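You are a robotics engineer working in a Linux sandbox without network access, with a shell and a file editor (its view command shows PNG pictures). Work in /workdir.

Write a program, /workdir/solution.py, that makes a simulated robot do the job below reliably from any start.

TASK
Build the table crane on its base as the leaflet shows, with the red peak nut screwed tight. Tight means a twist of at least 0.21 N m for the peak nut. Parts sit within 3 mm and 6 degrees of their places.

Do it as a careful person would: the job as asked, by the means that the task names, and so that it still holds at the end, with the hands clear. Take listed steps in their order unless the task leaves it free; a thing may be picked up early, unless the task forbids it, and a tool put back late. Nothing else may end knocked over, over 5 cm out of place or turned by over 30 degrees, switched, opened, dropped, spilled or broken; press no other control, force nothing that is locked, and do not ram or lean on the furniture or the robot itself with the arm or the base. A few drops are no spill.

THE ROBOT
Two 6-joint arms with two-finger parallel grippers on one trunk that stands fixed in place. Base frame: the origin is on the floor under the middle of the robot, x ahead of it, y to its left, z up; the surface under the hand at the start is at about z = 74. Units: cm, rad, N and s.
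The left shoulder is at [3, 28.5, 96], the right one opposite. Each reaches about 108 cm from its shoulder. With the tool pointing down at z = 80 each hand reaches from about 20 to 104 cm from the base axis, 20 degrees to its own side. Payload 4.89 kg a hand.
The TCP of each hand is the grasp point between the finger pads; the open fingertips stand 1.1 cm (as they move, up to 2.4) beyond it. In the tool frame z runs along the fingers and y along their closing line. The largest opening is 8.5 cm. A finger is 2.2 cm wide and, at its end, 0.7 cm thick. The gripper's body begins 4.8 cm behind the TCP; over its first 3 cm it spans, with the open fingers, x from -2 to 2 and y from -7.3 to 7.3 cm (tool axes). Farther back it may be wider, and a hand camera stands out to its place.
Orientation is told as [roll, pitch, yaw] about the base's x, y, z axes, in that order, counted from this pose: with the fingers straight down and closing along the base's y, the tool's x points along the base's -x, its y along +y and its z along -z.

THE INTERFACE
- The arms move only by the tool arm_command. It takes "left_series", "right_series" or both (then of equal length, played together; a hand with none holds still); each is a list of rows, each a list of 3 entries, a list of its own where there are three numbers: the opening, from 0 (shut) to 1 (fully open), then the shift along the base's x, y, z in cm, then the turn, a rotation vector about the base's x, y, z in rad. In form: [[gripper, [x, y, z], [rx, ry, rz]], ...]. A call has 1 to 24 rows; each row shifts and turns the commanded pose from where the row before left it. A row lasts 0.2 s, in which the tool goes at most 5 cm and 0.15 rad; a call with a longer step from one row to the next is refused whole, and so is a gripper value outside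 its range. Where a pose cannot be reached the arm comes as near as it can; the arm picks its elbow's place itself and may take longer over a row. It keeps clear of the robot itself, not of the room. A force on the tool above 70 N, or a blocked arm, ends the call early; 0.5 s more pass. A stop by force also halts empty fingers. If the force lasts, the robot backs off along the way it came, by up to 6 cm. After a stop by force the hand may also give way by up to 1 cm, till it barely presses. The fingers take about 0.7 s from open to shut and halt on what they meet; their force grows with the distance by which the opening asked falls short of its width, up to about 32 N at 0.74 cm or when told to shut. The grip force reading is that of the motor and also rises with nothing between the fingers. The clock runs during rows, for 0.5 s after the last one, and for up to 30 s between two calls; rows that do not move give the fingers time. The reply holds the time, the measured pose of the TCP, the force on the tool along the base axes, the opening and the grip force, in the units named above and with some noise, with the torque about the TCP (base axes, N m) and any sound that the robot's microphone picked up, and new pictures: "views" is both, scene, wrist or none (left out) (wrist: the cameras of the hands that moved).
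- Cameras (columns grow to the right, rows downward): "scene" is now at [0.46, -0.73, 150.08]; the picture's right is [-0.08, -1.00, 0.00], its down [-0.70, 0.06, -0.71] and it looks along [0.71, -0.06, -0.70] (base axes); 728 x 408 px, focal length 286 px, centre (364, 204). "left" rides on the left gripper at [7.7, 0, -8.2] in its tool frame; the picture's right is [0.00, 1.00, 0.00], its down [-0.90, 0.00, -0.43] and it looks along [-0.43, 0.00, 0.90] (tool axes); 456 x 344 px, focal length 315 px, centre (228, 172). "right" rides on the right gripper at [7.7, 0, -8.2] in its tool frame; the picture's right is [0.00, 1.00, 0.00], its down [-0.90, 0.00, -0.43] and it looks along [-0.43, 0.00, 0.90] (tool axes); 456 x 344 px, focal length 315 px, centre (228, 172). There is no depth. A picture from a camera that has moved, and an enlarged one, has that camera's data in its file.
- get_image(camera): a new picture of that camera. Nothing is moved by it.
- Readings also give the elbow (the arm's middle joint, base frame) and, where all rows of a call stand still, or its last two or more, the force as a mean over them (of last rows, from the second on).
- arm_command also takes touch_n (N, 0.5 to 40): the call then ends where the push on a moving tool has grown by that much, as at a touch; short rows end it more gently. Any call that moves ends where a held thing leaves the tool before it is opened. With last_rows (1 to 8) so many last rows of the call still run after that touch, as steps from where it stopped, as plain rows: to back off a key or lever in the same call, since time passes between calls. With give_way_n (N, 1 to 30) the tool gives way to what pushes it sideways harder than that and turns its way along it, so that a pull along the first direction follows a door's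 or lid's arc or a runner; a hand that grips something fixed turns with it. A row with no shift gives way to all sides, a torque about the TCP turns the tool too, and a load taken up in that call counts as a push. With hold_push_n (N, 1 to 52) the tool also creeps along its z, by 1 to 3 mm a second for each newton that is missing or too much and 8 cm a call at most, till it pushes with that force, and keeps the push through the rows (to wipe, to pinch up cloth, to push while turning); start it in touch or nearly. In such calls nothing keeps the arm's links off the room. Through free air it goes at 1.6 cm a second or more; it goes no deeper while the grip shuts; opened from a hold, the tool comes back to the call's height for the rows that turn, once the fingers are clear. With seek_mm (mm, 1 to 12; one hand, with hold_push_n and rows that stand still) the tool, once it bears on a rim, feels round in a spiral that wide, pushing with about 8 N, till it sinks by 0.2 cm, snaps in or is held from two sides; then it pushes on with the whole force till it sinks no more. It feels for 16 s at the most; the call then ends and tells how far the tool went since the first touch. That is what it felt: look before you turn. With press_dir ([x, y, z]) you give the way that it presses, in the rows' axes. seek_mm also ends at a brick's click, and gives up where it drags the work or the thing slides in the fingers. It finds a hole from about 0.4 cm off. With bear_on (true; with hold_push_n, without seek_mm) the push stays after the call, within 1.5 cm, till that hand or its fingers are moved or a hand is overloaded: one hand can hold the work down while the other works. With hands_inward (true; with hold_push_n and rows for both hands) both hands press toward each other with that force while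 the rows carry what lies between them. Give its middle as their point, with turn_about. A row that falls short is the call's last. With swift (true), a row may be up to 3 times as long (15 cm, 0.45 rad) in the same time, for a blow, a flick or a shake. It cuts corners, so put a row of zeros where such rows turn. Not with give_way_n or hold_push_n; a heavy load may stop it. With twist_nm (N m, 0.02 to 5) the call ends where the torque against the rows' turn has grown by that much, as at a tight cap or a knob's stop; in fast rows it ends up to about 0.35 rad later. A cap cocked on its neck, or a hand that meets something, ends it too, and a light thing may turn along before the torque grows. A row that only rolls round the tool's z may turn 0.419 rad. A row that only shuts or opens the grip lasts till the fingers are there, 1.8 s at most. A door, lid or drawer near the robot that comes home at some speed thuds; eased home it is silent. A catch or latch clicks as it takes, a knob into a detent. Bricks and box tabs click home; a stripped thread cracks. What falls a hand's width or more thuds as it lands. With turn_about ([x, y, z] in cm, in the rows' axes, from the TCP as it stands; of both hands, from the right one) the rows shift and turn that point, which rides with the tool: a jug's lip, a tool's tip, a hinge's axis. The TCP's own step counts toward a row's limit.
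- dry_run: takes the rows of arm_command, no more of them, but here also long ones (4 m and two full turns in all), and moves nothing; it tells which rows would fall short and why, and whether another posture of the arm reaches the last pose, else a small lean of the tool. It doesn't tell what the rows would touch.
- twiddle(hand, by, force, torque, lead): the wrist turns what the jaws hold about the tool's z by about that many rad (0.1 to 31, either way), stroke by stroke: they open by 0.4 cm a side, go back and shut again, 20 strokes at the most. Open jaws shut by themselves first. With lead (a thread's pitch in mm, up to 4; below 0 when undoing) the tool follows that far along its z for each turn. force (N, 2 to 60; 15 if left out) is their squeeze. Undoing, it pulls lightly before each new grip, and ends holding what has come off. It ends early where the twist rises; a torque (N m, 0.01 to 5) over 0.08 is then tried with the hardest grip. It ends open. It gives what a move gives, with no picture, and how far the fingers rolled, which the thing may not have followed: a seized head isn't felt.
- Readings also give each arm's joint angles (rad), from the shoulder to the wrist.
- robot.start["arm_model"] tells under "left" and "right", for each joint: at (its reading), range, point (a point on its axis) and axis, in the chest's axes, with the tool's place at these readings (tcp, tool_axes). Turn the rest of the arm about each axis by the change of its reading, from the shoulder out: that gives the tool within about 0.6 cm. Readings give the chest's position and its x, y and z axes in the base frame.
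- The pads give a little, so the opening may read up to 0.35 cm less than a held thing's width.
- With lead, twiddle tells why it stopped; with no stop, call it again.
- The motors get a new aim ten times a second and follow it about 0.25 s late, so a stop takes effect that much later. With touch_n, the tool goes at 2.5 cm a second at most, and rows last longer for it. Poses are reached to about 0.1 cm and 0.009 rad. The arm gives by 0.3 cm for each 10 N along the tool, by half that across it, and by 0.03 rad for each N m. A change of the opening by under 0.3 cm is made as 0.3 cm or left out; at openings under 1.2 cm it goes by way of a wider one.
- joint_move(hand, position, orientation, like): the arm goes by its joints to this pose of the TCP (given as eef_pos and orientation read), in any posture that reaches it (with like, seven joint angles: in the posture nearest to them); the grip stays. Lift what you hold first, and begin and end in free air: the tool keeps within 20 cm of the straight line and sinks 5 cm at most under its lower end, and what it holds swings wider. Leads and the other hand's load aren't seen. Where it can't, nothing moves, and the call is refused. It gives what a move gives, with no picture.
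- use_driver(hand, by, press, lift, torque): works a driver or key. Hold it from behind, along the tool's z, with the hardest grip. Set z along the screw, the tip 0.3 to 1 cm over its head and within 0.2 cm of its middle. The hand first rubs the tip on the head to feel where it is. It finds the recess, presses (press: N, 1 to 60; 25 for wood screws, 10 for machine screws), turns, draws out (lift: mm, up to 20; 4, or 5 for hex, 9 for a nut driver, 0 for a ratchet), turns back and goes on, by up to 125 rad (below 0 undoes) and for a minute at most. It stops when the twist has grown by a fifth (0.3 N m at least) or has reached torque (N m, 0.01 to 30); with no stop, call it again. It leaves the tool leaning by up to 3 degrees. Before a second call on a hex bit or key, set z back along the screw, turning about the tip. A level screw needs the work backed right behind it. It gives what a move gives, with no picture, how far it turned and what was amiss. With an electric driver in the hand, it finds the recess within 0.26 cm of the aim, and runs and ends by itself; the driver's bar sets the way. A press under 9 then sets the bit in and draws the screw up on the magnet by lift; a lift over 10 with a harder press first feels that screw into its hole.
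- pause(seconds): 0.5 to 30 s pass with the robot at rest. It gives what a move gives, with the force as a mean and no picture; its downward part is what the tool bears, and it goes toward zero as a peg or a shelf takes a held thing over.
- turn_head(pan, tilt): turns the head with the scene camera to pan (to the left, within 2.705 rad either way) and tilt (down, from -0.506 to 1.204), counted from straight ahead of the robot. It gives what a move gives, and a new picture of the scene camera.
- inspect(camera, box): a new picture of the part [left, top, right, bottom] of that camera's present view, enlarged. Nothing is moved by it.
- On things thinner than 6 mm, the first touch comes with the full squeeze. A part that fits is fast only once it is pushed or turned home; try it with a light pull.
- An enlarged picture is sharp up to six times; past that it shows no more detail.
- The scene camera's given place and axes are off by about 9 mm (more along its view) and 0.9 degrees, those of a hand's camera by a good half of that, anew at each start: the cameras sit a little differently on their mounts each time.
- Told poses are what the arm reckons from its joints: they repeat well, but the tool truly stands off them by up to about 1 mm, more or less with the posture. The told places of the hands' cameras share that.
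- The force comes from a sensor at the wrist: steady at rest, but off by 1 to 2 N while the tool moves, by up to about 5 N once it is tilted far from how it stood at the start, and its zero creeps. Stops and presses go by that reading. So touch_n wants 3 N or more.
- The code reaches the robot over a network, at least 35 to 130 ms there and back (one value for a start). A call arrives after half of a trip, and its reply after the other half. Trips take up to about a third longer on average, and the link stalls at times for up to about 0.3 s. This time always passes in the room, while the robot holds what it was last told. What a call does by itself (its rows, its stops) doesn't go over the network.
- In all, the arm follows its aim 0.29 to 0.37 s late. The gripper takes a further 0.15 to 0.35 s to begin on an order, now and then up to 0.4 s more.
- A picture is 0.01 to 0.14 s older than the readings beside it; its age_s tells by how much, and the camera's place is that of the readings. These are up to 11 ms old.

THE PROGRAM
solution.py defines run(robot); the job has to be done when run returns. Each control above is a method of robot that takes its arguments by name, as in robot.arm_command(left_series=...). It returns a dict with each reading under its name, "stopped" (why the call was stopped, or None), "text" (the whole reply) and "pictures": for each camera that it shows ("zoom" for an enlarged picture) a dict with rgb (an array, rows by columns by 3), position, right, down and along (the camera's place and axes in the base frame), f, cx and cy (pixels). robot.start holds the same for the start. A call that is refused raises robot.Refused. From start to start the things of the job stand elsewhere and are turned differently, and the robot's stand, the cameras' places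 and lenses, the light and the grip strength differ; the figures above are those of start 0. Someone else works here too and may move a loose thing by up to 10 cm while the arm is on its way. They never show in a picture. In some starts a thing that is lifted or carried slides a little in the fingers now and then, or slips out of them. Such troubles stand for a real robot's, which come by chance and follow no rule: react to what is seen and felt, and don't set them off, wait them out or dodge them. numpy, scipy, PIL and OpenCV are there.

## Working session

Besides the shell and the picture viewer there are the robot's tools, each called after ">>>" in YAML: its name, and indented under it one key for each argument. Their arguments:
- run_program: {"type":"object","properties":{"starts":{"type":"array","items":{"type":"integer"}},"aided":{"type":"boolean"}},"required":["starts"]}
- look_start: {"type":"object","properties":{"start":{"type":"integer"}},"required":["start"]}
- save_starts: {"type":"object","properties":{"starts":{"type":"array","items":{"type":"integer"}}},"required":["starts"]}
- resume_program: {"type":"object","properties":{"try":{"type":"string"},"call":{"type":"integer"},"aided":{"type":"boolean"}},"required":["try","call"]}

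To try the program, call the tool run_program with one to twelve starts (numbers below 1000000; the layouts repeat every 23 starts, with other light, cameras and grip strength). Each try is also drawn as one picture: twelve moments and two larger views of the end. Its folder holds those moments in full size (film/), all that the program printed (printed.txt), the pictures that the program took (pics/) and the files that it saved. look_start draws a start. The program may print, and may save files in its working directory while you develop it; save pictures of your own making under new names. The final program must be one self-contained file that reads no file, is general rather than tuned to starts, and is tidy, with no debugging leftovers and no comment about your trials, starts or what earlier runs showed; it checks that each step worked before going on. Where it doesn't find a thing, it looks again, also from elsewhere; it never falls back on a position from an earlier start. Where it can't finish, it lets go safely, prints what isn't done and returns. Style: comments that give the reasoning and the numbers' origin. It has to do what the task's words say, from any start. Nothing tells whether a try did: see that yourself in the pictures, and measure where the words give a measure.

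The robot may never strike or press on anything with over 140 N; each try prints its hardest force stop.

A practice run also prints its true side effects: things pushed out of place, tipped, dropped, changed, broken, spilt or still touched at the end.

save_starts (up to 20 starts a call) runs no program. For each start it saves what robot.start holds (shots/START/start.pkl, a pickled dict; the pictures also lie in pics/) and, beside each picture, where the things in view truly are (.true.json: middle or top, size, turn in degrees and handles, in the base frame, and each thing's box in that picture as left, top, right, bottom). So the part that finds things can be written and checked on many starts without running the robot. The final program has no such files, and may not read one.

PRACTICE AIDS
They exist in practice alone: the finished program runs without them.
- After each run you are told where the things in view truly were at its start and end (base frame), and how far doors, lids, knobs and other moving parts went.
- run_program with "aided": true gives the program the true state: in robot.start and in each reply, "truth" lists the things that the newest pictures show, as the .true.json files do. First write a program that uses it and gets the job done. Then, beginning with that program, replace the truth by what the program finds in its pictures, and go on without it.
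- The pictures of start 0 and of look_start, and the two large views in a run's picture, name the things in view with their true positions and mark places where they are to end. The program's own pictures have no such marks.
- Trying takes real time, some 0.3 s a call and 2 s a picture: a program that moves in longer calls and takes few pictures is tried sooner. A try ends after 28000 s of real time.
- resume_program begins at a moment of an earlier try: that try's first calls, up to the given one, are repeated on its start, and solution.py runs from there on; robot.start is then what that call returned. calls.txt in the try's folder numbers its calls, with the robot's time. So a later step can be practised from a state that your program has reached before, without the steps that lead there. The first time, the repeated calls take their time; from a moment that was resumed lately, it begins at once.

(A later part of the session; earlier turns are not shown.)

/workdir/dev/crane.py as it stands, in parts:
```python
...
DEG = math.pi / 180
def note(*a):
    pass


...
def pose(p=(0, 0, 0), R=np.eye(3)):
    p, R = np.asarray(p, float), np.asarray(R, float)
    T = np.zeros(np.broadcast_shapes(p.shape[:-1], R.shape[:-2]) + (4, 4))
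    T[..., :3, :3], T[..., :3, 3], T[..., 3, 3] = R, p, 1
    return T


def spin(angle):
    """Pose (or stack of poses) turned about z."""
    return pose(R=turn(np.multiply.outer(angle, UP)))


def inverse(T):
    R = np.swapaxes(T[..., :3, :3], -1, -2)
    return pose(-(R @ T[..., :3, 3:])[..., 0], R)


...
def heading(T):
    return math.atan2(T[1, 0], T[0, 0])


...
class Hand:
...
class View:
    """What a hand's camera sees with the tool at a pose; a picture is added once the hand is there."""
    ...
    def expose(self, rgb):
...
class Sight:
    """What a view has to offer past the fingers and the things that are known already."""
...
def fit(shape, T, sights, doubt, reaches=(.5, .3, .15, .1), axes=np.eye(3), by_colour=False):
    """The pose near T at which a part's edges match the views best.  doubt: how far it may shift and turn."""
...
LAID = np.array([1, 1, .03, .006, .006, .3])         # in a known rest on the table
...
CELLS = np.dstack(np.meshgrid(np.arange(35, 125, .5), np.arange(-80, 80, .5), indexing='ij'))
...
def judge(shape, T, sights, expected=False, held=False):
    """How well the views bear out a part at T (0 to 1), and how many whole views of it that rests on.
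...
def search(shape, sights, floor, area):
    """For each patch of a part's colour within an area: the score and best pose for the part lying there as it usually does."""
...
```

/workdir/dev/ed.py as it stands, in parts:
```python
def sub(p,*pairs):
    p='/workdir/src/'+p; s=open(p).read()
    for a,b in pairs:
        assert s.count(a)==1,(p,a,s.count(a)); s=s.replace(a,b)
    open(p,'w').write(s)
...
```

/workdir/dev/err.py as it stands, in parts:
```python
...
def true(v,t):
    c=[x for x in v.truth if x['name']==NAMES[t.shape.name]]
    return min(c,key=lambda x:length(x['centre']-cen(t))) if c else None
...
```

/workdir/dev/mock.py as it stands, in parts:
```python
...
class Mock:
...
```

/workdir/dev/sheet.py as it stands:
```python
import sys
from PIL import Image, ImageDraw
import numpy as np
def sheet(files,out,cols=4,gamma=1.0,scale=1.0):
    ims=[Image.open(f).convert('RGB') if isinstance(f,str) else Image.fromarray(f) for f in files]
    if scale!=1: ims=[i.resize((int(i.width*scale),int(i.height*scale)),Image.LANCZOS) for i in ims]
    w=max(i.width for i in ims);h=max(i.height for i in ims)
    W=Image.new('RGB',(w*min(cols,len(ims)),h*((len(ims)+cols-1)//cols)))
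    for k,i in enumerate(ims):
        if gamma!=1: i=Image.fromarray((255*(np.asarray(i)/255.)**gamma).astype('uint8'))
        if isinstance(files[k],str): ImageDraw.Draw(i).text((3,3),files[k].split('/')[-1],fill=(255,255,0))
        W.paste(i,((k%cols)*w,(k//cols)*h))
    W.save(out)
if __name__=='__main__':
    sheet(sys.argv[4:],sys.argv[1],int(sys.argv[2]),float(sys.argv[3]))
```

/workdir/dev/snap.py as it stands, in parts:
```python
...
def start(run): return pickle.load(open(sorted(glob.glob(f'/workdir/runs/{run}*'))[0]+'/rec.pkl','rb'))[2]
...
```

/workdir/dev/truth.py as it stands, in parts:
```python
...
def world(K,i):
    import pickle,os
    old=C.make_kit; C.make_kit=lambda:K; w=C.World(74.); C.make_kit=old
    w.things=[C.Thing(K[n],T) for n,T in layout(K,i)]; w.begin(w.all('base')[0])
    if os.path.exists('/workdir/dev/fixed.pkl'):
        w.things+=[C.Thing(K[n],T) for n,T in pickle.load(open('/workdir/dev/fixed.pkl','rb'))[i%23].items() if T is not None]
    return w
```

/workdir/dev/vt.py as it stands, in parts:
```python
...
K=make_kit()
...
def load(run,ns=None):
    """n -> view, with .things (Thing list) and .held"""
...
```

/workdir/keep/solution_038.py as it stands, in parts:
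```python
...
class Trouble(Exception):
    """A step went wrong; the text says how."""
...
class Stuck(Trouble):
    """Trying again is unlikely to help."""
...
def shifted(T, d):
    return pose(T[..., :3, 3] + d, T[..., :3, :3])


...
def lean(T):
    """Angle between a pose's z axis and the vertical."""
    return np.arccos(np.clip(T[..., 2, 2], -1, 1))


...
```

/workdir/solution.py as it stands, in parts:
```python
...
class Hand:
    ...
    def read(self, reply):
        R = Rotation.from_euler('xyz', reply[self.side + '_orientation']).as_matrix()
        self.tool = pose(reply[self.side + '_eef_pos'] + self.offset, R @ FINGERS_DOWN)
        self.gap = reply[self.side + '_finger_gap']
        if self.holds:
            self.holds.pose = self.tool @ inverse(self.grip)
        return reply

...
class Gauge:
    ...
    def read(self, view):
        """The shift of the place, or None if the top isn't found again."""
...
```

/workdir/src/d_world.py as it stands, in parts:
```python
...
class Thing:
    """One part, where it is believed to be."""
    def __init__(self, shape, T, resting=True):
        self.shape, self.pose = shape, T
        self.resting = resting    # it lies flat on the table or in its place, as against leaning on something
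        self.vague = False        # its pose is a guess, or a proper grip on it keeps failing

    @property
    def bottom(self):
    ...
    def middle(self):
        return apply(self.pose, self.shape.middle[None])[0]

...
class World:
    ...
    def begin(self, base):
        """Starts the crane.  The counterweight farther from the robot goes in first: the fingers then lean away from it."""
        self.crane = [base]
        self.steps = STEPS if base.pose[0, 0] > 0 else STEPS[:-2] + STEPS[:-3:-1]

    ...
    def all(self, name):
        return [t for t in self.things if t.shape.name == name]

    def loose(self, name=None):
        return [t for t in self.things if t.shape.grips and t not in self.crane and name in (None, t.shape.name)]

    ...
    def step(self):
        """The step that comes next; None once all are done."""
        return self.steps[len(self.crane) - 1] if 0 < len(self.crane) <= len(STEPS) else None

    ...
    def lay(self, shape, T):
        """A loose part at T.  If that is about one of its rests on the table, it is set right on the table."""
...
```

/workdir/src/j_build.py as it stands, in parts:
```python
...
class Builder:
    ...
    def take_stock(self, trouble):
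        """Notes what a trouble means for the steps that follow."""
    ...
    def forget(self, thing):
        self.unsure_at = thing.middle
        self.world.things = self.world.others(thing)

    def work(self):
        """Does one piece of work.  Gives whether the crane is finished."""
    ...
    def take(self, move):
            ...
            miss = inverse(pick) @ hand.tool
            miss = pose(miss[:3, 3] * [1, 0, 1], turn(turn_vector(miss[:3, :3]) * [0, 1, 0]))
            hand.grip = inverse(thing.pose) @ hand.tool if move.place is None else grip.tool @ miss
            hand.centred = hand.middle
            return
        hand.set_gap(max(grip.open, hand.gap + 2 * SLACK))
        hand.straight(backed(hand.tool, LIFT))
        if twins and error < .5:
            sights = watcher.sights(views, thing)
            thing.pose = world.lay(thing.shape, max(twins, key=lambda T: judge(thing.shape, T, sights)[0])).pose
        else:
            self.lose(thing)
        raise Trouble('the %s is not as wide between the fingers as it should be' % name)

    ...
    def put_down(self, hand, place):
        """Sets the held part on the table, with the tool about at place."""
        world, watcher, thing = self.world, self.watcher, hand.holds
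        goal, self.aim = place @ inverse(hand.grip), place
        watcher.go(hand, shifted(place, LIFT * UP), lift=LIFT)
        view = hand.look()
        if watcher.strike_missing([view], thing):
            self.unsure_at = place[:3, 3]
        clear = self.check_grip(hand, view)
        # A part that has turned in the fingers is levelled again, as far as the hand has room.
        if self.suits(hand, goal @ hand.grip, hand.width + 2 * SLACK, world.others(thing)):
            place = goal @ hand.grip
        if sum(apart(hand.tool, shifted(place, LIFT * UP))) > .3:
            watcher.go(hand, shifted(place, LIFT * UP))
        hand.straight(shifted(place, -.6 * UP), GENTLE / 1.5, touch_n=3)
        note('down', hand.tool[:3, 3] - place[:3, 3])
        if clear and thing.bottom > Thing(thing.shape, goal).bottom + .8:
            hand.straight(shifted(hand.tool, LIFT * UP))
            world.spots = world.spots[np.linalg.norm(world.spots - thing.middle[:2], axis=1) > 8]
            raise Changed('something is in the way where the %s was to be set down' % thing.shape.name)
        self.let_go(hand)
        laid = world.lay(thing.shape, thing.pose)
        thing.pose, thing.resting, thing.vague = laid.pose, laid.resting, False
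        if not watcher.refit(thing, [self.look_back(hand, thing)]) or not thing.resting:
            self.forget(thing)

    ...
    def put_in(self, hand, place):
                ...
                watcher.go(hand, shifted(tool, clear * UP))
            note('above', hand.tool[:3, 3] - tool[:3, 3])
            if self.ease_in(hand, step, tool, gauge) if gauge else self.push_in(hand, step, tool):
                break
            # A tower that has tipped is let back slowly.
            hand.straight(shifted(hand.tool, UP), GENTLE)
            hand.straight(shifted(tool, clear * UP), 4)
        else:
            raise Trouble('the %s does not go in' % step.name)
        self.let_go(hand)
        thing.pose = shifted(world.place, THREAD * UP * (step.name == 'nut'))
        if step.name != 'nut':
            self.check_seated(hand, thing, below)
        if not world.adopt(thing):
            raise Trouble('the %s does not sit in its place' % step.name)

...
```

```bash
cd /workdir/dev; cat > k92.py <<'E'
from vt import *
import json
from PIL import Image
S=pickle.load(open('/workdir/shots/0/start.pkl','rb')); cab=K['cab']
def view(run,n,gap):
    f='/workdir/runs/%s/pics/%d_right'%(run,n); j=json.load(open(f+'.json')); h=Hand(type('R',(),{'start':S}),'right')
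    h.lens=j['f'],np.array([j['cx'],j['cy']])-.5,h.lens[2]
    C=pose(j['position'],Rotation.from_matrix(np.array([j[k] for k in('right','down','along')]).T).as_matrix())
    return View(h,C@inverse(h.mount),gap).expose(np.array(Image.open(f+'.png').convert('RGB')))
print([np.round(T[:3,2]).astype(int).tolist() for T in cab.lookalikes])
for n,gap in((351,4.4),(358,8.5),(360,8.5),(363,4.4)):
    v=view('039_start92',n,gap); s=[Sight(v,[])]
    near=np.linalg.norm(CELLS-[85,-43.3],axis=2)<4
    sc,T=max(search(cab,s,74,near),key=first)
    T=min((T,T@spin(math.pi/2)),key=lambda T:abs(math.sin(heading(T)+146*DEG)))
    T=fit(cab,T,s,[1,1,.5,.01,.01,.1]); print(n,T[:3,3],heading(T)/DEG)
    print('  ',np.array([judge(cab,P,s)[0] for P in T@cab.lookalikes]))
    W=fit(cab,T@spin(math.pi/2),s,LAID,(.3,.15,.1)); print('   from wrong',np.array([judge(cab,P,s)[0] for P in W@cab.lookalikes]))
    print('   refit',np.array([judge(cab,fit(cab,P,s,LAID,(.3,.15,.1)),s)[0] for P in W@cab.lookalikes]))
E
timeout 200 python k92.py
```

```text
[[0, 0, 1], [0, 0, -1], [-1, 0, 0], [0, -1, 0], [1, 0, 0], [0, 1, 0], [0, -1, 0], [1, 0, 0], [0, 0, 1], [-1, 0, 0], [0, 1, 0], [0, 0, -1]]
351 [ 84.957 -43.309  74.728] -145.93495015956535
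   [0.879 0.716 0.537 0.291 0.561 0.296 0.406 0.705 0.528 0.688 0.404 0.492]
   from wrong [0.638 0.514 0.446 0.605 0.489 0.47  0.566 0.486 0.578 0.46  0.446 0.637]
   refit [0.613 0.531 0.457 0.728 0.48  0.692 0.592 0.493 0.881 0.457 0.586 0.75 ]
358 [ 84.942 -43.252  74.617] 33.59943374856885
   [0.839 0.781 0.713 0.709 0.739 0.692 0.733 0.745 0.831 0.718 0.707 0.733]
   from wrong [0.764 0.696 0.673 0.704 0.604 0.698 0.687 0.559 0.816 0.633 0.697 0.734]
   refit [0.726 0.667 0.67  0.751 0.643 0.721 0.73  0.58  0.841 0.658 0.709 0.761]
360 [ 85.027 -43.499  74.122] 33.7598519100208
   [0.761 0.649 0.638 0.662 0.605 0.648 0.627 0.602 0.691 0.647 0.616 0.634]
   from wrong [0.717 0.66  0.671 0.595 0.674 0.63  0.611 0.647 0.726 0.648 0.63  0.631]
   refit [0.703 0.671 0.669 0.523 0.654 0.633 0.531 0.614 0.759 0.647 0.617 0.596]
363 [ 84.718 -43.019  74.51 ] 33.27954819494833
   [0.731 0.543 0.446 0.394 0.416 0.409 0.48  0.508 0.483 0.527 0.59  0.457]
   from wrong [0.592 0.394 0.43  0.397 0.402 0.299 0.359 0.439 0.498 0.404 0.289 0.325]
   refit [0.58  0.503 0.51  0.55  0.548 0.538 0.578 0.461 0.73  0.434 0.582 0.614]
```

```bash
cd /workdir && python - <<'E'
import sys; sys.path.insert(0,'dev')
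from ed import sub
sub('j_build.py',("""            sights = watcher.sights(views, thing)
            thing.pose = world.lay(thing.shape, max(twins""","""            # The pose was fitted to the wrong outline, so each twin needs its own fit before they can be compared.
            sights = watcher.sights(views, thing)
            twins = [fit(thing.shape, world.lay(thing.shape, T).pose, sights, LAID, (.3, .15, .1)) for T in twins]
            thing.pose = world.lay(thing.shape, max(twins"""),
("""            raise Trouble('the %s does not go in' % step.name)
""","""            thing.suspect = True
            raise Stuck('the %s does not go in' % step.name)
"""),
("or not thing.resting:\n            self.forget(thing)","or not thing.resting or thing.suspect:\n            self.forget(thing)"))
sub('d_world.py',("""        self.vague = False        # its pose is a guess, or a proper grip on it keeps failing
""","""        self.vague = False        # its pose is a guess, or a proper grip on it keeps failing
        self.suspect = False      # it didn't fit, so it may be the wrong way up; once set down, it is looked for anew
"""))
E
./build.sh; python dev/strip.py /tmp/cand.py; diff keep/solution_038.py /tmp/cand.py; cd dev; cat > twin.py <<'E'
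from mock import *
import importlib.util
sp=importlib.util.spec_from_file_location('cand','/tmp/cand.py'); C=importlib.util.module_from_spec(sp); sp.loader.exec_module(C)
m=Mock(0,1,0); w=m.w
while len(w.crane)<12:
    t=w.loose(w.step.name)[0]; t.pose=w.place; w.crane.append(t)
m.rolled=37.5; b=C.Builder(m); W=b.world; twin={t:C.Thing(W.kit[t.shape.name],t.pose.copy()) for t in w.things}
W.things=list(twin.values()); W.begin(twin[w.crane[0]]); W.crane=[twin[t] for t in w.crane]; b.tight=True
W.insets=np.minimum(CELLS[...,0]-58,60-np.abs(CELLS[...,1])); inner=(W.insets>9)&(np.abs(CELLS-[70,0])<[21,45]).all(2); W.spots=CELLS[::4,::4][inner[::4,::4]]
cab=W.all('cab')[0]; true=w.all('cab')[0]
if sys.argv[1]=='1': cab.pose=cab.pose@spin(math.pi/2)
else:
    old=b.ease_in; n=[0]
    def ease(*a):
        n[0]+=1; return n[0]>7 and old(*a)
    b.ease_in=ease
for _ in range(12):
    if len(W.crane)>12: break
    try: b.work()
    except b.mishaps as e: print(type(e).__name__,e); b.take_stock(e)
    print([(t.middle.round(1),round(lean(t.pose)/DEG),round(heading(t.pose)/DEG),t.suspect) for t in W.all('cab')],'true',true.middle.round(1),round(heading(true.pose)/DEG),flush=True)
print('built',len(W.crane),len(w.crane))
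E
cat >> k92.py <<'E'
v=view('039_start92',351,4.4); s=[Sight(v,[])]; w=truth.world(K,0); T=fit(cab,shifted(spin(-146*DEG),[85,-43.3,74.7]),s,[1,1,.5,.01,.01,.1]); w.table=T[2,3]
Wr=fit(cab,T@spin(math.pi/2),s,LAID,(.3,.15,.1))
for P in (Wr@cab.lookalikes)[1:]:
    Q=fit(cab,w.lay(cab,P).pose,s,LAID,(.3,.15,.1)); print('new',round(lean(Q)/DEG),round(heading(Q)/DEG),round(judge(cab,Q,s)[0],2))
E
(timeout 150 python twin.py 1 > /tmp/t1.txt 2>&1; timeout 60 python k92.py | grep new >> /tmp/t1.txt) & timeout 200 python twin.py 2 > /tmp/t2.txt 2>&1; wait; cat /tmp/t1.txt; echo; cat /tmp/t2.txt
```

```text
2749 lines; longest 130 ; over 130: 0
548a549
>         self.suspect = False      # it didn't fit, so it may be the wrong way up; once set down, it is looked for anew
2445a2447
>             # The pose was fitted to the wrong outline, so each twin needs its own fit before they can be compared.
2446a2449
>             twins = [fit(thing.shape, world.lay(thing.shape, T).pose, sights, LAID, (.3, .15, .1)) for T in twins]
2526c2529
<         if not watcher.refit(thing, [self.look_back(hand, thing)]) or not thing.resting:
---
>         if not watcher.refit(thing, [self.look_back(hand, thing)]) or not thing.resting or thing.suspect:
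2587c2590,2591
<             raise Trouble('the %s does not go in' % step.name)
---
>             thing.suspect = True
>             raise Stuck('the %s does not go in' % step.name)
Trouble the cab is not as wide between the fingers as it should be
[(array([ 85. , -43.3,  75.5]), 0, 34, False)] true [ 85.  -43.4  75.5] -146
[(array([ 85. , -43.3,  75.5]), 0, 34, False)] true [ 85.  -43.4  75.5] -146
[(array([ 69.6, -10.3,  95.6]), 0, -32, False)] true [ 69.6 -10.3  95.6] -32
built 13 13
new 180 -56 0.53
new 90 33 0.45
new 90 -121 0.72
new 90 33 0.48
new 90 59 0.69
new 90 -56 0.59
new 90 177 0.5
new 0 34 0.88
new 90 -8 0.46
new 90 -58 0.52
new 180 -146 0.75

Stuck the cab does not go in
[(array([ 69.8, -10.1,  97.3]), 0, -32, True)] true [ 69.8 -10.1  97.3] -32
[] true [ 69.  -26.   75.5] -30
[(array([ 69. , -26. ,  75.5]), 0, -30, False)] true [ 69.  -26.   75.5] -30
[(array([ 69.7, -10.3,  95.6]), 0, -32, False)] true [ 69.6 -10.3  95.6] -32
built 13 13
```

```bash
cd /workdir && cp /tmp/cand.py solution.py && cp solution.py keep/solution_040.py && cp -r src keep/src_040 && python -c "import solution" && rm -rf __pycache__; grep -c "note(" solution.py; grep -n -i "open(\|truth\|pickle\|trial\|start [0-9]" solution.py
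```

```text
0
```

>>> run_program:
  starts: [92,96,97,98,101,102,103,105,108,109,115]

```text
start 92: the program ran to its end; ended at 964 s after 370 calls; force stops 0; side effects: none; picture: runs/040_start92/film.png
truly, at the start (base frame, cm): crane base middle [71.7, -6.9, 75.9], turned -32.0 degrees; ballast slab middle [76.1, 21.4, 74.8], turned -87.0 degrees; ballast slab middle [91.1, 39.0, 74.8], turned -142.0 degrees; ballast slab middle [84.6, 10.0, 74.8], turned 160.0 degrees; ballast slab middle [79.3, 35.0, 74.8], turned -56.0 degrees; mast section middle [63.5, -26.7, 77.3], turned 41.0 degrees; mast section middle [72.3, -49.2, 77.3], turned 93.0 degrees; mast section middle [72.2, -37.6, 77.3], turned 93.0 degrees; slewing deck middle [93.6, -32.5, 76.7], turned 175.0 degrees; crane jib middle [95.3, -7.2, 75.1], turned -91.0 degrees; crane cab middle [85.0, -43.3, 75.5], turned -146.0 degrees; counterweight middle [68.9, 37.3, 75.5], turned 163.0 degrees; counterweight middle [66.9, 9.3, 75.5], turned -44.0 degrees; crane winch middle [62.9, 19.5, 75.5], turned -180.0 degrees; hook block middle [87.4, -20.0, 74.9], turned -170.0 degrees; peak nut middle [81.5, -23.4, 75.3], turned 10.0 degrees
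truly, at the end (base frame, cm): crane base middle [71.7, -6.9, 75.9], turned -32.0 degrees; ballast slab middle [76.6, -10.1, 75.8], turned -32.0 degrees; ballast slab middle [76.6, -10.1, 77.4], turned -32.0 degrees; ballast slab middle [66.8, -3.9, 77.4], turned 148.0 degrees; ballast slab middle [66.8, -3.9, 75.8], turned -32.0 degrees; mast section middle [71.7, -7.0, 84.3], turned 56.0 degrees; mast section middle [71.7, -7.0, 89.7], turned 148.0 degrees; mast section middle [71.7, -6.9, 78.9], turned 147.0 degrees; slewing deck middle [71.0, -8.1, 94.5], turned -32.0 degrees; crane jib middle [74.7, -8.8, 95.2], turned -32.0 degrees; crane cab middle [69.6, -10.3, 95.6], turned -32.0 degrees; counterweight middle [64.0, -2.2, 96.0], turned 148.0 degrees; counterweight middle [62.6, -1.3, 96.0], turned -32.0 degrees; crane winch middle [66.8, -3.9, 96.0], turned 148.0 degrees; hook block middle [86.5, -16.2, 93.4], turned 69.0 degrees; peak nut middle [71.7, -7.0, 98.5], turned 116.0 degrees
The crane is built and its nut is tight.

start 96: the program ran to its end; ended at 1006 s after 385 calls; force stops 0; side effects: none; picture: runs/040_start96/film.png
truly, at the start (base frame, cm): crane base middle [77.2, -6.6, 75.9], turned -28.0 degrees; ballast slab middle [71.7, 21.6, 74.8], turned -111.0 degrees; ballast slab middle [67.5, 37.4, 74.8], turned 25.0 degrees; ballast slab middle [83.1, 15.3, 74.8], turned -163.0 degrees; ballast slab middle [80.1, 32.9, 74.8], turned 172.0 degrees; mast section middle [62.4, -5.4, 77.3], turned -78.0 degrees; mast section middle [61.8, -18.6, 77.3], turned -110.0 degrees; mast section middle [66.3, -37.7, 77.3], turned 123.0 degrees; slewing deck middle [76.3, -25.9, 76.7], turned 167.0 degrees; crane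 jib middle [94.6, 0.8, 75.1], turned -103.0 degrees; crane cab middle [89.8, -19.4, 75.5], turned -75.0 degrees; counterweight middle [75.9, 7.5, 75.5], turned -18.0 degrees; counterweight middle [72.0, 9.6, 75.5], turned 44.0 degrees; crane winch middle [61.9, 11.6, 75.5], turned 21.0 degrees; hook block middle [67.6, -20.7, 74.9], turned -1.0 degrees; peak nut middle [84.2, -39.1, 75.3], turned -174.0 degrees
truly, at the end (base frame, cm): crane base middle [77.2, -6.6, 75.9], turned -28.0 degrees; ballast slab middle [82.3, -9.4, 75.8], turned -28.0 degrees; ballast slab middle [82.3, -9.4, 77.4], turned 151.0 degrees; ballast slab middle [72.1, -3.9, 75.8], turned -29.0 degrees; ballast slab middle [72.1, -3.9, 77.4], turned 152.0 degrees; mast section middle [77.1, -6.6, 84.3], turned -119.0 degrees; mast section middle [77.2, -6.6, 78.9], turned -119.0 degrees; mast section middle [77.1, -6.6, 89.7], turned 61.0 degrees; slewing deck middle [76.5, -7.9, 94.5], turned -28.0 degrees; crane jib middle [80.3, -8.3, 95.2], turned -28.0 degrees; crane cab middle [75.3, -10.1, 95.6], turned -28.0 degrees; counterweight middle [69.3, -2.4, 96.0], turned -28.0 degrees; counterweight middle [67.7, -1.6, 96.0], turned -28.0 degrees; crane winch middle [72.1, -4.0, 96.0], turned -28.0 degrees; hook block middle [92.5, -14.9, 93.4], turned 73.0 degrees; peak nut middle [77.1, -6.7, 98.5], turned -131.0 degrees
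Step 4: the slab is not as wide between the fingers as it should be.
The crane is built and its nut is tight.

start 97: the program ran to its end; ended at 939 s after 363 calls; force stops 0; side effects: none; picture: runs/040_start97/film.png
truly, at the start (base frame, cm): crane base middle [65.9, -2.3, 75.9], turned -88.0 degrees; ballast slab middle [67.6, 15.8, 74.8], turned 169.0 degrees; ballast slab middle [79.3, 15.0, 74.8], turned 85.0 degrees; ballast slab middle [68.4, 41.6, 74.8], turned 59.0 degrees; ballast slab middle [77.4, 25.1, 74.8], turned -168.0 degrees; mast section middle [66.1, -39.0, 77.3], turned 97.0 degrees; mast section middle [102.1, -24.1, 77.3], turned 107.0 degrees; mast section middle [93.6, -26.1, 77.3], turned 110.0 degrees; slewing deck middle [92.8, -12.4, 76.7], turned -157.0 degrees; crane jib middle [93.9, 18.7, 75.1], turned 86.0 degrees; crane cab middle [78.0, -8.7, 75.5], turned -50.0 degrees; counterweight middle [65.9, 26.3, 75.5], turned -154.0 degrees; crane winch middle [59.6, 43.1, 75.5], turned -136.0 degrees; hook block middle [83.4, -18.8, 74.9], turned 82.0 degrees; peak nut middle [81.5, 1.2, 75.3], turned 44.0 degrees
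truly, at the end (base frame, cm): crane base middle [65.9, -2.3, 75.9], turned -88.0 degrees; ballast slab middle [66.0, -8.1, 77.4], turned 92.0 degrees; ballast slab middle [66.1, -8.1, 75.8], turned 92.0 degrees; ballast slab middle [65.7, 3.5, 75.8], turned 92.0 degrees; ballast slab middle [65.7, 3.5, 77.4], turned -88.0 degrees; mast section middle [65.8, -2.3, 78.9], turned 91.0 degrees; mast section middle [65.8, -2.3, 89.7], turned 92.0 degrees; mast section middle [65.8, -2.3, 84.3], turned 91.0 degrees; slewing deck middle [64.4, -2.4, 94.5], turned -87.0 degrees; crane jib middle [65.9, -5.9, 95.2], turned -88.0 degrees; crane cab middle [61.9, -2.5, 95.6], turned -87.0 degrees; counterweight middle [65.4, 6.6, 96.0], turned 92.0 degrees; counterweight middle [65.4, 8.4, 96.0], turned -88.0 degrees; crane winch middle [65.6, 3.5, 96.0], turned 92.0 degrees; hook block middle [66.3, -19.8, 93.4], turned -167.0 degrees; peak nut middle [65.8, -2.3, 98.5], turned 40.0 degrees
The crane is built and its nut is tight.

start 98: the program ran to its end; ended at 1005 s after 389 calls; force stops 0; side effects: none; picture: runs/040_start98/film.png
truly, at the start (base frame, cm): crane base middle [73.3, 3.8, 75.9], turned -180.0 degrees; ballast slab middle [66.6, 45.0, 74.8], turned -157.0 degrees; ballast slab middle [77.7, 34.4, 74.8], turned 7.0 degrees; ballast slab middle [81.7, 18.4, 74.8], turned -61.0 degrees; ballast slab middle [100.4, 30.6, 74.8], turned 97.0 degrees; mast section middle [78.0, -37.2, 77.3], turned -60.0 degrees; mast section middle [67.8, -8.7, 77.3], turned 171.0 degrees; mast section middle [98.0, -30.9, 77.3], turned 86.0 degrees; slewing deck middle [76.1, -26.2, 76.7], turned 110.0 degrees; crane jib middle [92.3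, -0.5, 75.1], turned -91.0 degrees; crane cab middle [63.7, -35.8, 75.5], turned 3.0 degrees; counterweight middle [87.3, 26.7, 75.5], turned -50.0 degrees; counterweight middle [62.8, 25.3, 75.5], turned -120.0 degrees; crane winch middle [90.5, 20.6, 75.5], turned 121.0 degrees; hook block middle [76.3, -15.0, 74.9], turned -154.0 degrees; peak nut middle [86.0, 3.5, 75.3], turned 83.0 degrees
truly, at the end (base frame, cm): crane base middle [73.3, 3.8, 75.9], turned -180.0 degrees; ballast slab middle [79.2, 3.9, 75.8], turned -180.0 degrees; ballast slab middle [67.6, 3.7, 77.4], turned 1.0 degrees; ballast slab middle [67.6, 3.8, 75.8], turned -180.0 degrees; ballast slab middle [79.1, 3.9, 77.4], turned 0.0 degrees; mast section middle [73.4, 3.8, 84.3], turned -89.0 degrees; mast section middle [73.4, 3.8, 78.9], turned -180.0 degrees; mast section middle [73.4, 3.8, 89.7], turned 91.0 degrees; slewing deck middle [73.4, 5.1, 94.5], turned -178.0 degrees; crane jib middle [69.8, 3.8, 95.2], turned -180.0 degrees; crane cab middle [73.3, 7.7, 95.6], turned 2.0 degrees; counterweight middle [84.1, 3.9, 96.0], turned 1.0 degrees; counterweight middle [82.4, 3.8, 96.0], turned -179.0 degrees; crane winch middle [79.2, 3.8, 96.0], turned -179.0 degrees; hook block middle [56.0, 3.7, 93.4], turned 80.0 degrees; peak nut middle [73.4, 3.8, 98.5], turned -169.0 degrees
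The crane is built and its nut is tight.

start 101: the program ran to its end; ended at 1099 s after 417 calls; force stops 0; side effects: none; picture: runs/040_start101/film.png
truly, at the start (base frame, cm): crane base middle [71.0, 4.7, 75.9], turned 107.0 degrees; ballast slab middle [91.7, 25.8, 74.8], turned 78.0 degrees; ballast slab middle [70.2, 39.6, 74.8], turned 170.0 degrees; ballast slab middle [65.9, 21.4, 74.8], turned -14.0 degrees; ballast slab middle [86.0, -0.8, 74.8], turned 169.0 degrees; mast section middle [64.3, -34.7, 77.3], turned 100.0 degrees; mast section middle [65.2, -21.3, 77.3], turned 12.0 degrees; mast section middle [78.6, -45.3, 77.3], turned 10.0 degrees; slewing deck middle [95.8, -29.5, 76.7], turned -107.0 degrees; crane jib middle [96.3, 0.8, 75.1], turned -86.0 degrees; crane cab middle [71.7, -25.6, 75.5], turned 93.0 degrees; counterweight middle [63.0, 46.6, 75.5], turned -94.0 degrees; counterweight middle [72.2, 20.3, 75.5], turned -11.0 degrees; crane winch middle [67.1, 29.8, 75.5], turned 40.0 degrees; hook block middle [73.7, -15.5, 74.9], turned -154.0 degrees; peak nut middle [98.8, -19.5, 75.3], turned -137.0 degrees
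truly, at the end (base frame, cm): crane base middle [71.0, 4.7, 75.9], turned 107.0 degrees; ballast slab middle [69.3, 10.2, 75.8], turned 107.0 degrees; ballast slab middle [69.3, 10.2, 77.4], turned 107.0 degrees; ballast slab middle [72.8, -0.8, 75.8], turned -73.0 degrees; ballast slab middle [72.8, -0.8, 77.4], turned 107.0 degrees; mast section middle [71.1, 4.7, 84.3], turned 106.0 degrees; mast section middle [71.0, 4.7, 78.9], turned 16.0 degrees; mast section middle [71.1, 4.7, 89.7], turned 16.0 degrees; slewing deck middle [72.4, 5.1, 94.5], turned 107.0 degrees; crane jib middle [70.0, 8.1, 95.2], turned 107.0 degrees; crane cab middle [74.9, 5.8, 95.6], turned -73.0 degrees; counterweight middle [74.3, -5.7, 96.0], turned 108.0 degrees; counterweight middle [73.8, -3.9, 96.0], turned 107.0 degrees; crane winch middle [72.8, -0.8, 96.0], turned -72.0 degrees; hook block middle [65.8, 21.4, 93.4], turned -174.0 degrees; peak nut middle [71.1, 4.7, 98.5], turned -6.0 degrees
The crane is built and its nut is tight.

start 102: the program ran to its end; ended at 1132 s after 424 calls; force stops 0; side effects: none; picture: runs/040_start102/film.png
truly, at the start (base frame, cm): crane base middle [89.0, 5.7, 75.9], turned -175.0 degrees; ballast slab middle [68.8, 2.0, 74.8], turned -20.0 degrees; ballast slab middle [79.6, 45.7, 74.8], turned -168.0 degrees; ballast slab middle [98.3, 21.5, 74.8], turned -91.0 degrees; ballast slab middle [80.0, 26.1, 74.8], turned -175.0 degrees; mast section middle [81.0, -39.5, 77.3], turned 15.0 degrees; mast section middle [77.0, -17.0, 77.3], turned 172.0 degrees; mast section middle [70.9, -9.4, 77.3], turned 136.0 degrees; slewing deck middle [73.5, -28.9, 76.7], turned 156.0 degrees; crane jib middle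 [101.5, -20.8, 75.1], turned 92.0 degrees; crane cab middle [86.5, -32.2, 75.5], turned -143.0 degrees; counterweight middle [71.3, 35.9, 75.5], turned -174.0 degrees; counterweight middle [72.6, 10.0, 75.5], turned -102.0 degrees; crane winch middle [94.0, 27.9, 75.5], turned 11.0 degrees; hook block middle [87.3, -10.0, 74.9], turned -167.0 degrees; peak nut middle [92.9, -11.6, 75.3], turned -1.0 degrees
truly, at the end (base frame, cm): crane base middle [83.4, 10.1, 75.9], turned -175.0 degrees; ballast slab middle [77.6, 9.6, 75.8], turned 5.0 degrees; ballast slab middle [77.6, 9.6, 77.4], turned 5.0 degrees; ballast slab middle [89.2, 10.7, 77.4], turned -175.0 degrees; ballast slab middle [89.2, 10.7, 75.8], turned -175.0 degrees; mast section middle [83.3, 10.2, 89.7], turned 6.0 degrees; mast section middle [83.4, 10.2, 84.3], turned -175.0 degrees; mast section middle [83.4, 10.1, 78.9], turned -175.0 degrees; slewing deck middle [83.2, 11.5, 94.5], turned -174.0 degrees; crane jib middle [79.8, 9.9, 95.2], turned -175.0 degrees; crane cab middle [82.9, 14.0, 95.6], turned -174.0 degrees; counterweight middle [94.1, 11.1, 96.0], turned -175.0 degrees; counterweight middle [92.3, 10.9, 96.0], turned -175.0 degrees; crane winch middle [89.1, 10.7, 96.0], turned 5.0 degrees; hook block middle [65.9, 8.6, 93.4], turned -96.0 degrees; peak nut middle [83.3, 10.1, 98.5], turned -118.0 degrees
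The crane is built and its nut is tight.

start 103: the program ran to its end; ended at 995 s after 387 calls; force stops 0; side effects: none; picture: runs/040_start103/film.png
truly, at the start (base frame, cm): crane base middle [77.7, -3.0, 75.9], turned -96.0 degrees; ballast slab middle [62.7, -9.1, 74.8], turned 59.0 degrees; ballast slab middle [70.9, 17.9, 74.8], turned 2.0 degrees; ballast slab middle [80.0, 20.1, 74.8], turned -60.0 degrees; ballast slab middle [65.5, 3.5, 74.8], turned 177.0 degrees; mast section middle [65.9, -19.1, 77.3], turned 25.0 degrees; mast section middle [76.2, -19.8, 77.3], turned 13.0 degrees; mast section middle [70.5, -53.2, 77.3], turned 65.0 degrees; slewing deck middle [81.0, -48.0, 76.7], turned 31.0 degrees; crane jib middle [91.9, -8.0, 75.1], turned -104.0 degrees; crane cab middle [77.5, -34.3, 75.5], turned 131.0 degrees; counterweight middle [63.0, 18.7, 75.5], turned 80.0 degrees; counterweight middle [59.6, 11.1, 75.5], turned 68.0 degrees; crane winch middle [64.5, 31.6, 75.5], turned -33.0 degrees; hook block middle [67.8, -33.9, 74.9], turned -76.0 degrees; peak nut middle [69.1, -39.9, 75.3], turned 21.0 degrees
truly, at the end (base frame, cm): crane base middle [77.7, -3.0, 75.9], turned -96.0 degrees; ballast slab middle [77.1, -8.8, 75.8], turned 84.0 degrees; ballast slab middle [77.0, -8.7, 77.4], turned -96.0 degrees; ballast slab middle [78.3, 2.8, 75.8], turned -96.0 degrees; ballast slab middle [78.3, 2.8, 77.4], turned 83.0 degrees; mast section middle [77.7, -2.9, 89.7], turned -7.0 degrees; mast section middle [77.7, -3.0, 84.3], turned -8.0 degrees; mast section middle [77.7, -3.0, 78.9], turned 83.0 degrees; slewing deck middle [76.3, -2.8, 94.5], turned -96.0 degrees; crane jib middle [77.3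, -6.5, 95.2], turned -96.0 degrees; crane cab middle [73.8, -2.5, 95.6], turned 84.0 degrees; counterweight middle [78.8, 7.8, 96.0], turned 84.0 degrees; counterweight middle [78.6, 6.0, 96.0], turned -96.0 degrees; crane winch middle [78.3, 2.7, 96.0], turned -96.0 degrees; hook block middle [75.9, -20.3, 93.4], turned -176.0 degrees; peak nut middle [77.7, -2.9, 98.5], turned -19.0 degrees
The crane is built and its nut is tight.

start 105: the program ran to its end; ended at 900 s after 352 calls; force stops 0; side effects: none; picture: runs/040_start105/film.png
truly, at the start (base frame, cm): crane base middle [75.8, -5.2, 75.9], turned 178.0 degrees; ballast slab middle [70.0, 9.4, 74.8], turned 23.0 degrees; ballast slab middle [71.3, 19.6, 74.8], turned 99.0 degrees; ballast slab middle [61.5, -5.7, 74.8], turned -157.0 degrees; ballast slab middle [68.6, 38.5, 74.8], turned 46.0 degrees; mast section middle [84.3, -19.5, 77.3], turned 69.0 degrees; mast section middle [95.4, -17.1, 77.3], turned -30.0 degrees; mast section middle [70.6, -19.6, 77.3], turned -98.0 degrees; slewing deck middle [72.6, -43.0, 76.7], turned 39.0 degrees; crane jib middle [94.4, 5.2, 75.1], turned -77.0 degrees; crane cab middle [95.1, -28.8, 75.5], turned 25.0 degrees; counterweight middle [82.6, 18.5, 75.5], turned -146.0 degrees; counterweight middle [82.4, 26.0, 75.5], turned -127.0 degrees; crane winch middle [76.9, 14.3, 75.5], turned -2.0 degrees; hook block middle [61.5, -41.9, 74.9], turned -64.0 degrees; peak nut middle [90.6, -38.4, 75.3], turned -141.0 degrees
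truly, at the end (base frame, cm): crane base middle [75.8, -5.2, 75.9], turned 178.0 degrees; ballast slab middle [70.0, -5.0, 77.4], turned -2.0 degrees; ballast slab middle [70.0, -5.0, 75.8], turned -2.0 degrees; ballast slab middle [81.6, -5.4, 75.8], turned 178.0 degrees; ballast slab middle [81.6, -5.4, 77.4], turned -1.0 degrees; mast section middle [75.8, -5.2, 84.3], turned 88.0 degrees; mast section middle [75.8, -5.1, 89.7], turned -92.0 degrees; mast section middle [75.8, -5.2, 78.9], turned -92.0 degrees; slewing deck middle [75.9, -3.8, 94.5], turned 178.0 degrees; crane jib middle [72.3, -5.0, 95.2], turned 177.0 degrees; crane cab middle [76.0, -1.2, 95.6], turned -2.0 degrees; counterweight middle [86.6, -5.7, 96.0], turned 177.0 degrees; counterweight middle [84.8, -5.6, 96.0], turned 177.0 degrees; crane winch middle [81.6, -5.4, 96.0], turned -2.0 degrees; hook block middle [58.4, -4.4, 93.4], turned 98.0 degrees; peak nut middle [75.9, -5.2, 98.5], turned 144.0 degrees
The crane is built and its nut is tight.

start 108: the program ran to its end; ended at 264 s after 110 calls; force stops 0; side effects: none; picture: runs/040_start108/film.png
truly, at the start (base frame, cm): crane base middle [76.3, 1.5, 75.9], turned 7.0 degrees; ballast slab middle [69.1, 39.3, 74.8], turned -161.0 degrees; ballast slab middle [77.0, 41.8, 74.8], turned -12.0 degrees; ballast slab middle [91.3, 16.5, 74.8], turned -22.0 degrees; ballast slab middle [73.2, 27.9, 74.8], turned 77.0 degrees; mast section middle [83.9, -33.1, 77.3], turned 89.0 degrees; mast section middle [66.9, -37.1, 77.3], turned -85.0 degrees; mast section middle [84.0, -39.5, 77.3], turned -1.0 degrees; slewing deck middle [68.4, -15.6, 76.7], turned -71.0 degrees; crane jib middle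 [92.0, -23.3, 75.1], turned -90.0 degrees; crane cab middle [72.6, -40.4, 75.5], turned 74.0 degrees; counterweight middle [82.0, 29.6, 75.5], turned -157.0 degrees; counterweight middle [74.7, 18.3, 75.5], turned -53.0 degrees; crane winch middle [66.4, 14.0, 75.5], turned -97.0 degrees; hook block middle [81.8, -19.6, 74.9], turned -38.0 degrees; peak nut middle [68.1, -25.3, 75.3], turned 157.0 degrees
truly, at the end (base frame, cm): crane base middle [76.3, 1.5, 75.9], turned 7.0 degrees; ballast slab middle [82.0, 2.2, 77.4], turned -173.0 degrees; ballast slab middle [70.5, 0.8, 75.8], turned -173.0 degrees; ballast slab middle [91.3, 16.5, 74.8], turned -22.0 degrees; ballast slab middle [82.1, 2.2, 75.8], turned 7.0 degrees; mast section middle [83.9, -33.1, 77.3], turned 89.0 degrees; mast section middle [66.9, -37.1, 77.3], turned -85.0 degrees; mast section middle [84.0, -39.5, 77.3], turned -1.0 degrees; slewing deck middle [68.4, -15.6, 76.7], turned -71.0 degrees; crane jib middle [92.0, -23.3, 75.1], turned -90.0 degrees; crane cab middle [72.6, -40.4, 75.5], turned 74.0 degrees; counterweight middle [82.0, 29.6, 75.5], turned -157.0 degrees; counterweight middle [74.7, 18.3, 75.5], turned -53.0 degrees; crane winch middle [66.4, 14.0, 75.5], turned -97.0 degrees; hook block middle [81.8, -19.6, 74.9], turned -38.0 degrees; peak nut middle [68.1, -25.3, 75.3], turned 157.0 degrees
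Step 2: the slab has left the fingers.
Step 4: no hand can take the slab to its place.
Step 4: no hand can take the slab to its place.
Step 4: no hand can take the slab to its place.
Step 4: no hand can take the slab to its place.
Step 4: no hand can take the slab to its place.
Gave up: step 4 went wrong too often. Not built in: slab, mast, mast, mast, deck, jib, nut, winch, cab, hook, counterweight, counterweight. The nut is not tight.

start 109: the program ran to its end; ended at 960 s after 377 calls; force stops 0; side effects: none; picture: runs/040_start109/film.png
truly, at the start (base frame, cm): crane base middle [69.5, -9.5, 75.9], turned 0.0 degrees; ballast slab middle [75.3, 26.0, 74.8], turned -75.0 degrees; ballast slab middle [64.1, 26.1, 74.8], turned -161.0 degrees; ballast slab middle [89.2, 24.5, 74.8], turned -118.0 degrees; ballast slab middle [94.7, 11.8, 74.8], turned 161.0 degrees; mast section middle [74.3, -34.7, 77.3], turned 163.0 degrees; mast section middle [77.1, -45.8, 77.3], turned 8.0 degrees; mast section middle [70.5, -43.0, 77.3], turned -95.0 degrees; slewing deck middle [64.0, -30.0, 76.7], turned -139.0 degrees; crane jib middle [94.1, -12.4, 75.1], turned -90.0 degrees; crane cab middle [84.2, -14.4, 75.5], turned 5.0 degrees; counterweight middle [75.1, 1.9, 75.5], turned 27.0 degrees; counterweight middle [73.4, 8.2, 75.5], turned -170.0 degrees; crane winch middle [69.2, 6.4, 75.5], turned -114.0 degrees; hook block middle [92.0, -41.1, 74.9], turned 3.0 degrees; peak nut middle [76.0, -26.3, 75.3], turned 38.0 degrees
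truly, at the end (base frame, cm): crane base middle [69.5, -9.5, 75.9], turned 0.0 degrees; ballast slab middle [75.3, -9.6, 75.8], turned -180.0 degrees; ballast slab middle [75.3, -9.5, 77.4], turned -180.0 degrees; ballast slab middle [63.7, -9.5, 75.8], turned -180.0 degrees; ballast slab middle [63.8, -9.5, 77.4], turned 0.0 degrees; mast section middle [69.5, -9.5, 84.3], turned 179.0 degrees; mast section middle [69.5, -9.6, 89.7], turned 0.0 degrees; mast section middle [69.5, -9.5, 78.9], turned -91.0 degrees; slewing deck middle [69.5, -10.9, 94.5], turned 0.0 degrees; crane jib middle [73.1, -9.6, 95.2], turned 0.0 degrees; crane cab middle [69.6, -13.5, 95.6], turned 0.0 degrees; counterweight middle [58.8, -9.5, 96.0], turned 0.0 degrees; counterweight middle [60.6, -9.5, 96.0], turned -180.0 degrees; crane winch middle [63.8, -9.5, 96.0], turned -180.0 degrees; hook block middle [87.1, -9.7, 93.4], turned 78.0 degrees; peak nut middle [69.5, -9.5, 98.5], turned 167.0 degrees
Step 1: the hand did not get round the slab: stopped in row 5 (left hand): the force on the tool changed by as much as was asked; the commanded pose now lies on the row's line, as far along as the tool got.
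The crane is built and its nut is tight.

start 115: the program ran to its end; ended at 950 s after 366 calls; force stops 0; side effects: none; picture: runs/040_start115/film.png
truly, at the start (base frame, cm): crane base middle [71.7, -6.9, 75.9], turned -32.0 degrees; ballast slab middle [76.1, 21.4, 74.8], turned -87.0 degrees; ballast slab middle [91.1, 39.0, 74.8], turned -142.0 degrees; ballast slab middle [84.6, 10.0, 74.8], turned 160.0 degrees; ballast slab middle [79.3, 35.0, 74.8], turned -56.0 degrees; mast section middle [63.5, -26.7, 77.3], turned 41.0 degrees; mast section middle [72.3, -49.2, 77.3], turned 93.0 degrees; mast section middle [72.2, -37.6, 77.3], turned 93.0 degrees; slewing deck middle [93.6, -32.5, 76.7], turned 175.0 degrees; crane jib middle [95.3, -7.2, 75.1], turned -91.0 degrees; crane cab middle [85.0, -43.3, 75.5], turned -146.0 degrees; counterweight middle [68.9, 37.3, 75.5], turned 163.0 degrees; counterweight middle [66.9, 9.3, 75.5], turned -44.0 degrees; crane winch middle [62.9, 19.5, 75.5], turned -180.0 degrees; hook block middle [87.4, -20.0, 74.9], turned -170.0 degrees; peak nut middle [81.5, -23.4, 75.3], turned 10.0 degrees
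truly, at the end (base frame, cm): crane base middle [71.7, -6.9, 75.9], turned -32.0 degrees; ballast slab middle [76.6, -10.0, 75.8], turned -32.0 degrees; ballast slab middle [76.6, -10.1, 77.4], turned -32.0 degrees; ballast slab middle [66.8, -3.9, 77.4], turned 148.0 degrees; ballast slab middle [66.8, -3.9, 75.8], turned -32.0 degrees; mast section middle [71.7, -6.9, 78.9], turned 58.0 degrees; mast section middle [71.6, -7.0, 89.7], turned 148.0 degrees; mast section middle [71.7, -6.9, 84.3], turned 148.0 degrees; slewing deck middle [70.9, -8.1, 94.5], turned -32.0 degrees; crane jib middle [74.7, -8.9, 95.2], turned -32.0 degrees; crane cab middle [69.5, -10.3, 95.6], turned -31.0 degrees; counterweight middle [64.1, -2.2, 96.0], turned 148.0 degrees; counterweight middle [62.5, -1.3, 96.0], turned -32.0 degrees; crane winch middle [66.8, -4.0, 96.0], turned 148.0 degrees; hook block middle [86.4, -16.2, 93.4], turned 70.0 degrees; peak nut middle [71.6, -7.0, 98.5], turned 113.0 degrees
The crane is built and its nut is tight.
```

```bash
cd /workdir; cmp solution.py keep/solution_040.py && echo same; python -c "import ast;ast.parse(open('solution.py').read());print('ok')"; wc -l solution.py; ls runs/040_start108; cat runs/040_start108/printed.txt | tail -40; ls runs/040_start108/pics | tail -20
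```

```text
same
ok
2749 solution.py
calls.txt
film
film.png
pics
printed.txt
solution.py
Step 2: the slab has left the fingers.
Step 4: no hand can take the slab to its place.
Step 4: no hand can take the slab to its place.
Step 4: no hand can take the slab to its place.
Step 4: no hand can take the slab to its place.
Step 4: no hand can take the slab to its place.
Gave up: step 4 went wrong too often. Not built in: slab, mast, mast, mast, deck, jib, nut, winch, cab, hook, counterweight, counterweight. The nut is not tight.
111_left.json
111_left.png
117_left.json
117_left.png
120_left.json
120_left.png
123_left.json
123_left.png
125_left.json
125_left.png
127_left.json
127_left.png
130_left.json
130_left.png
132_left.json
132_left.png
134_left.json
134_left.png
137_left.json
137_left.png
```

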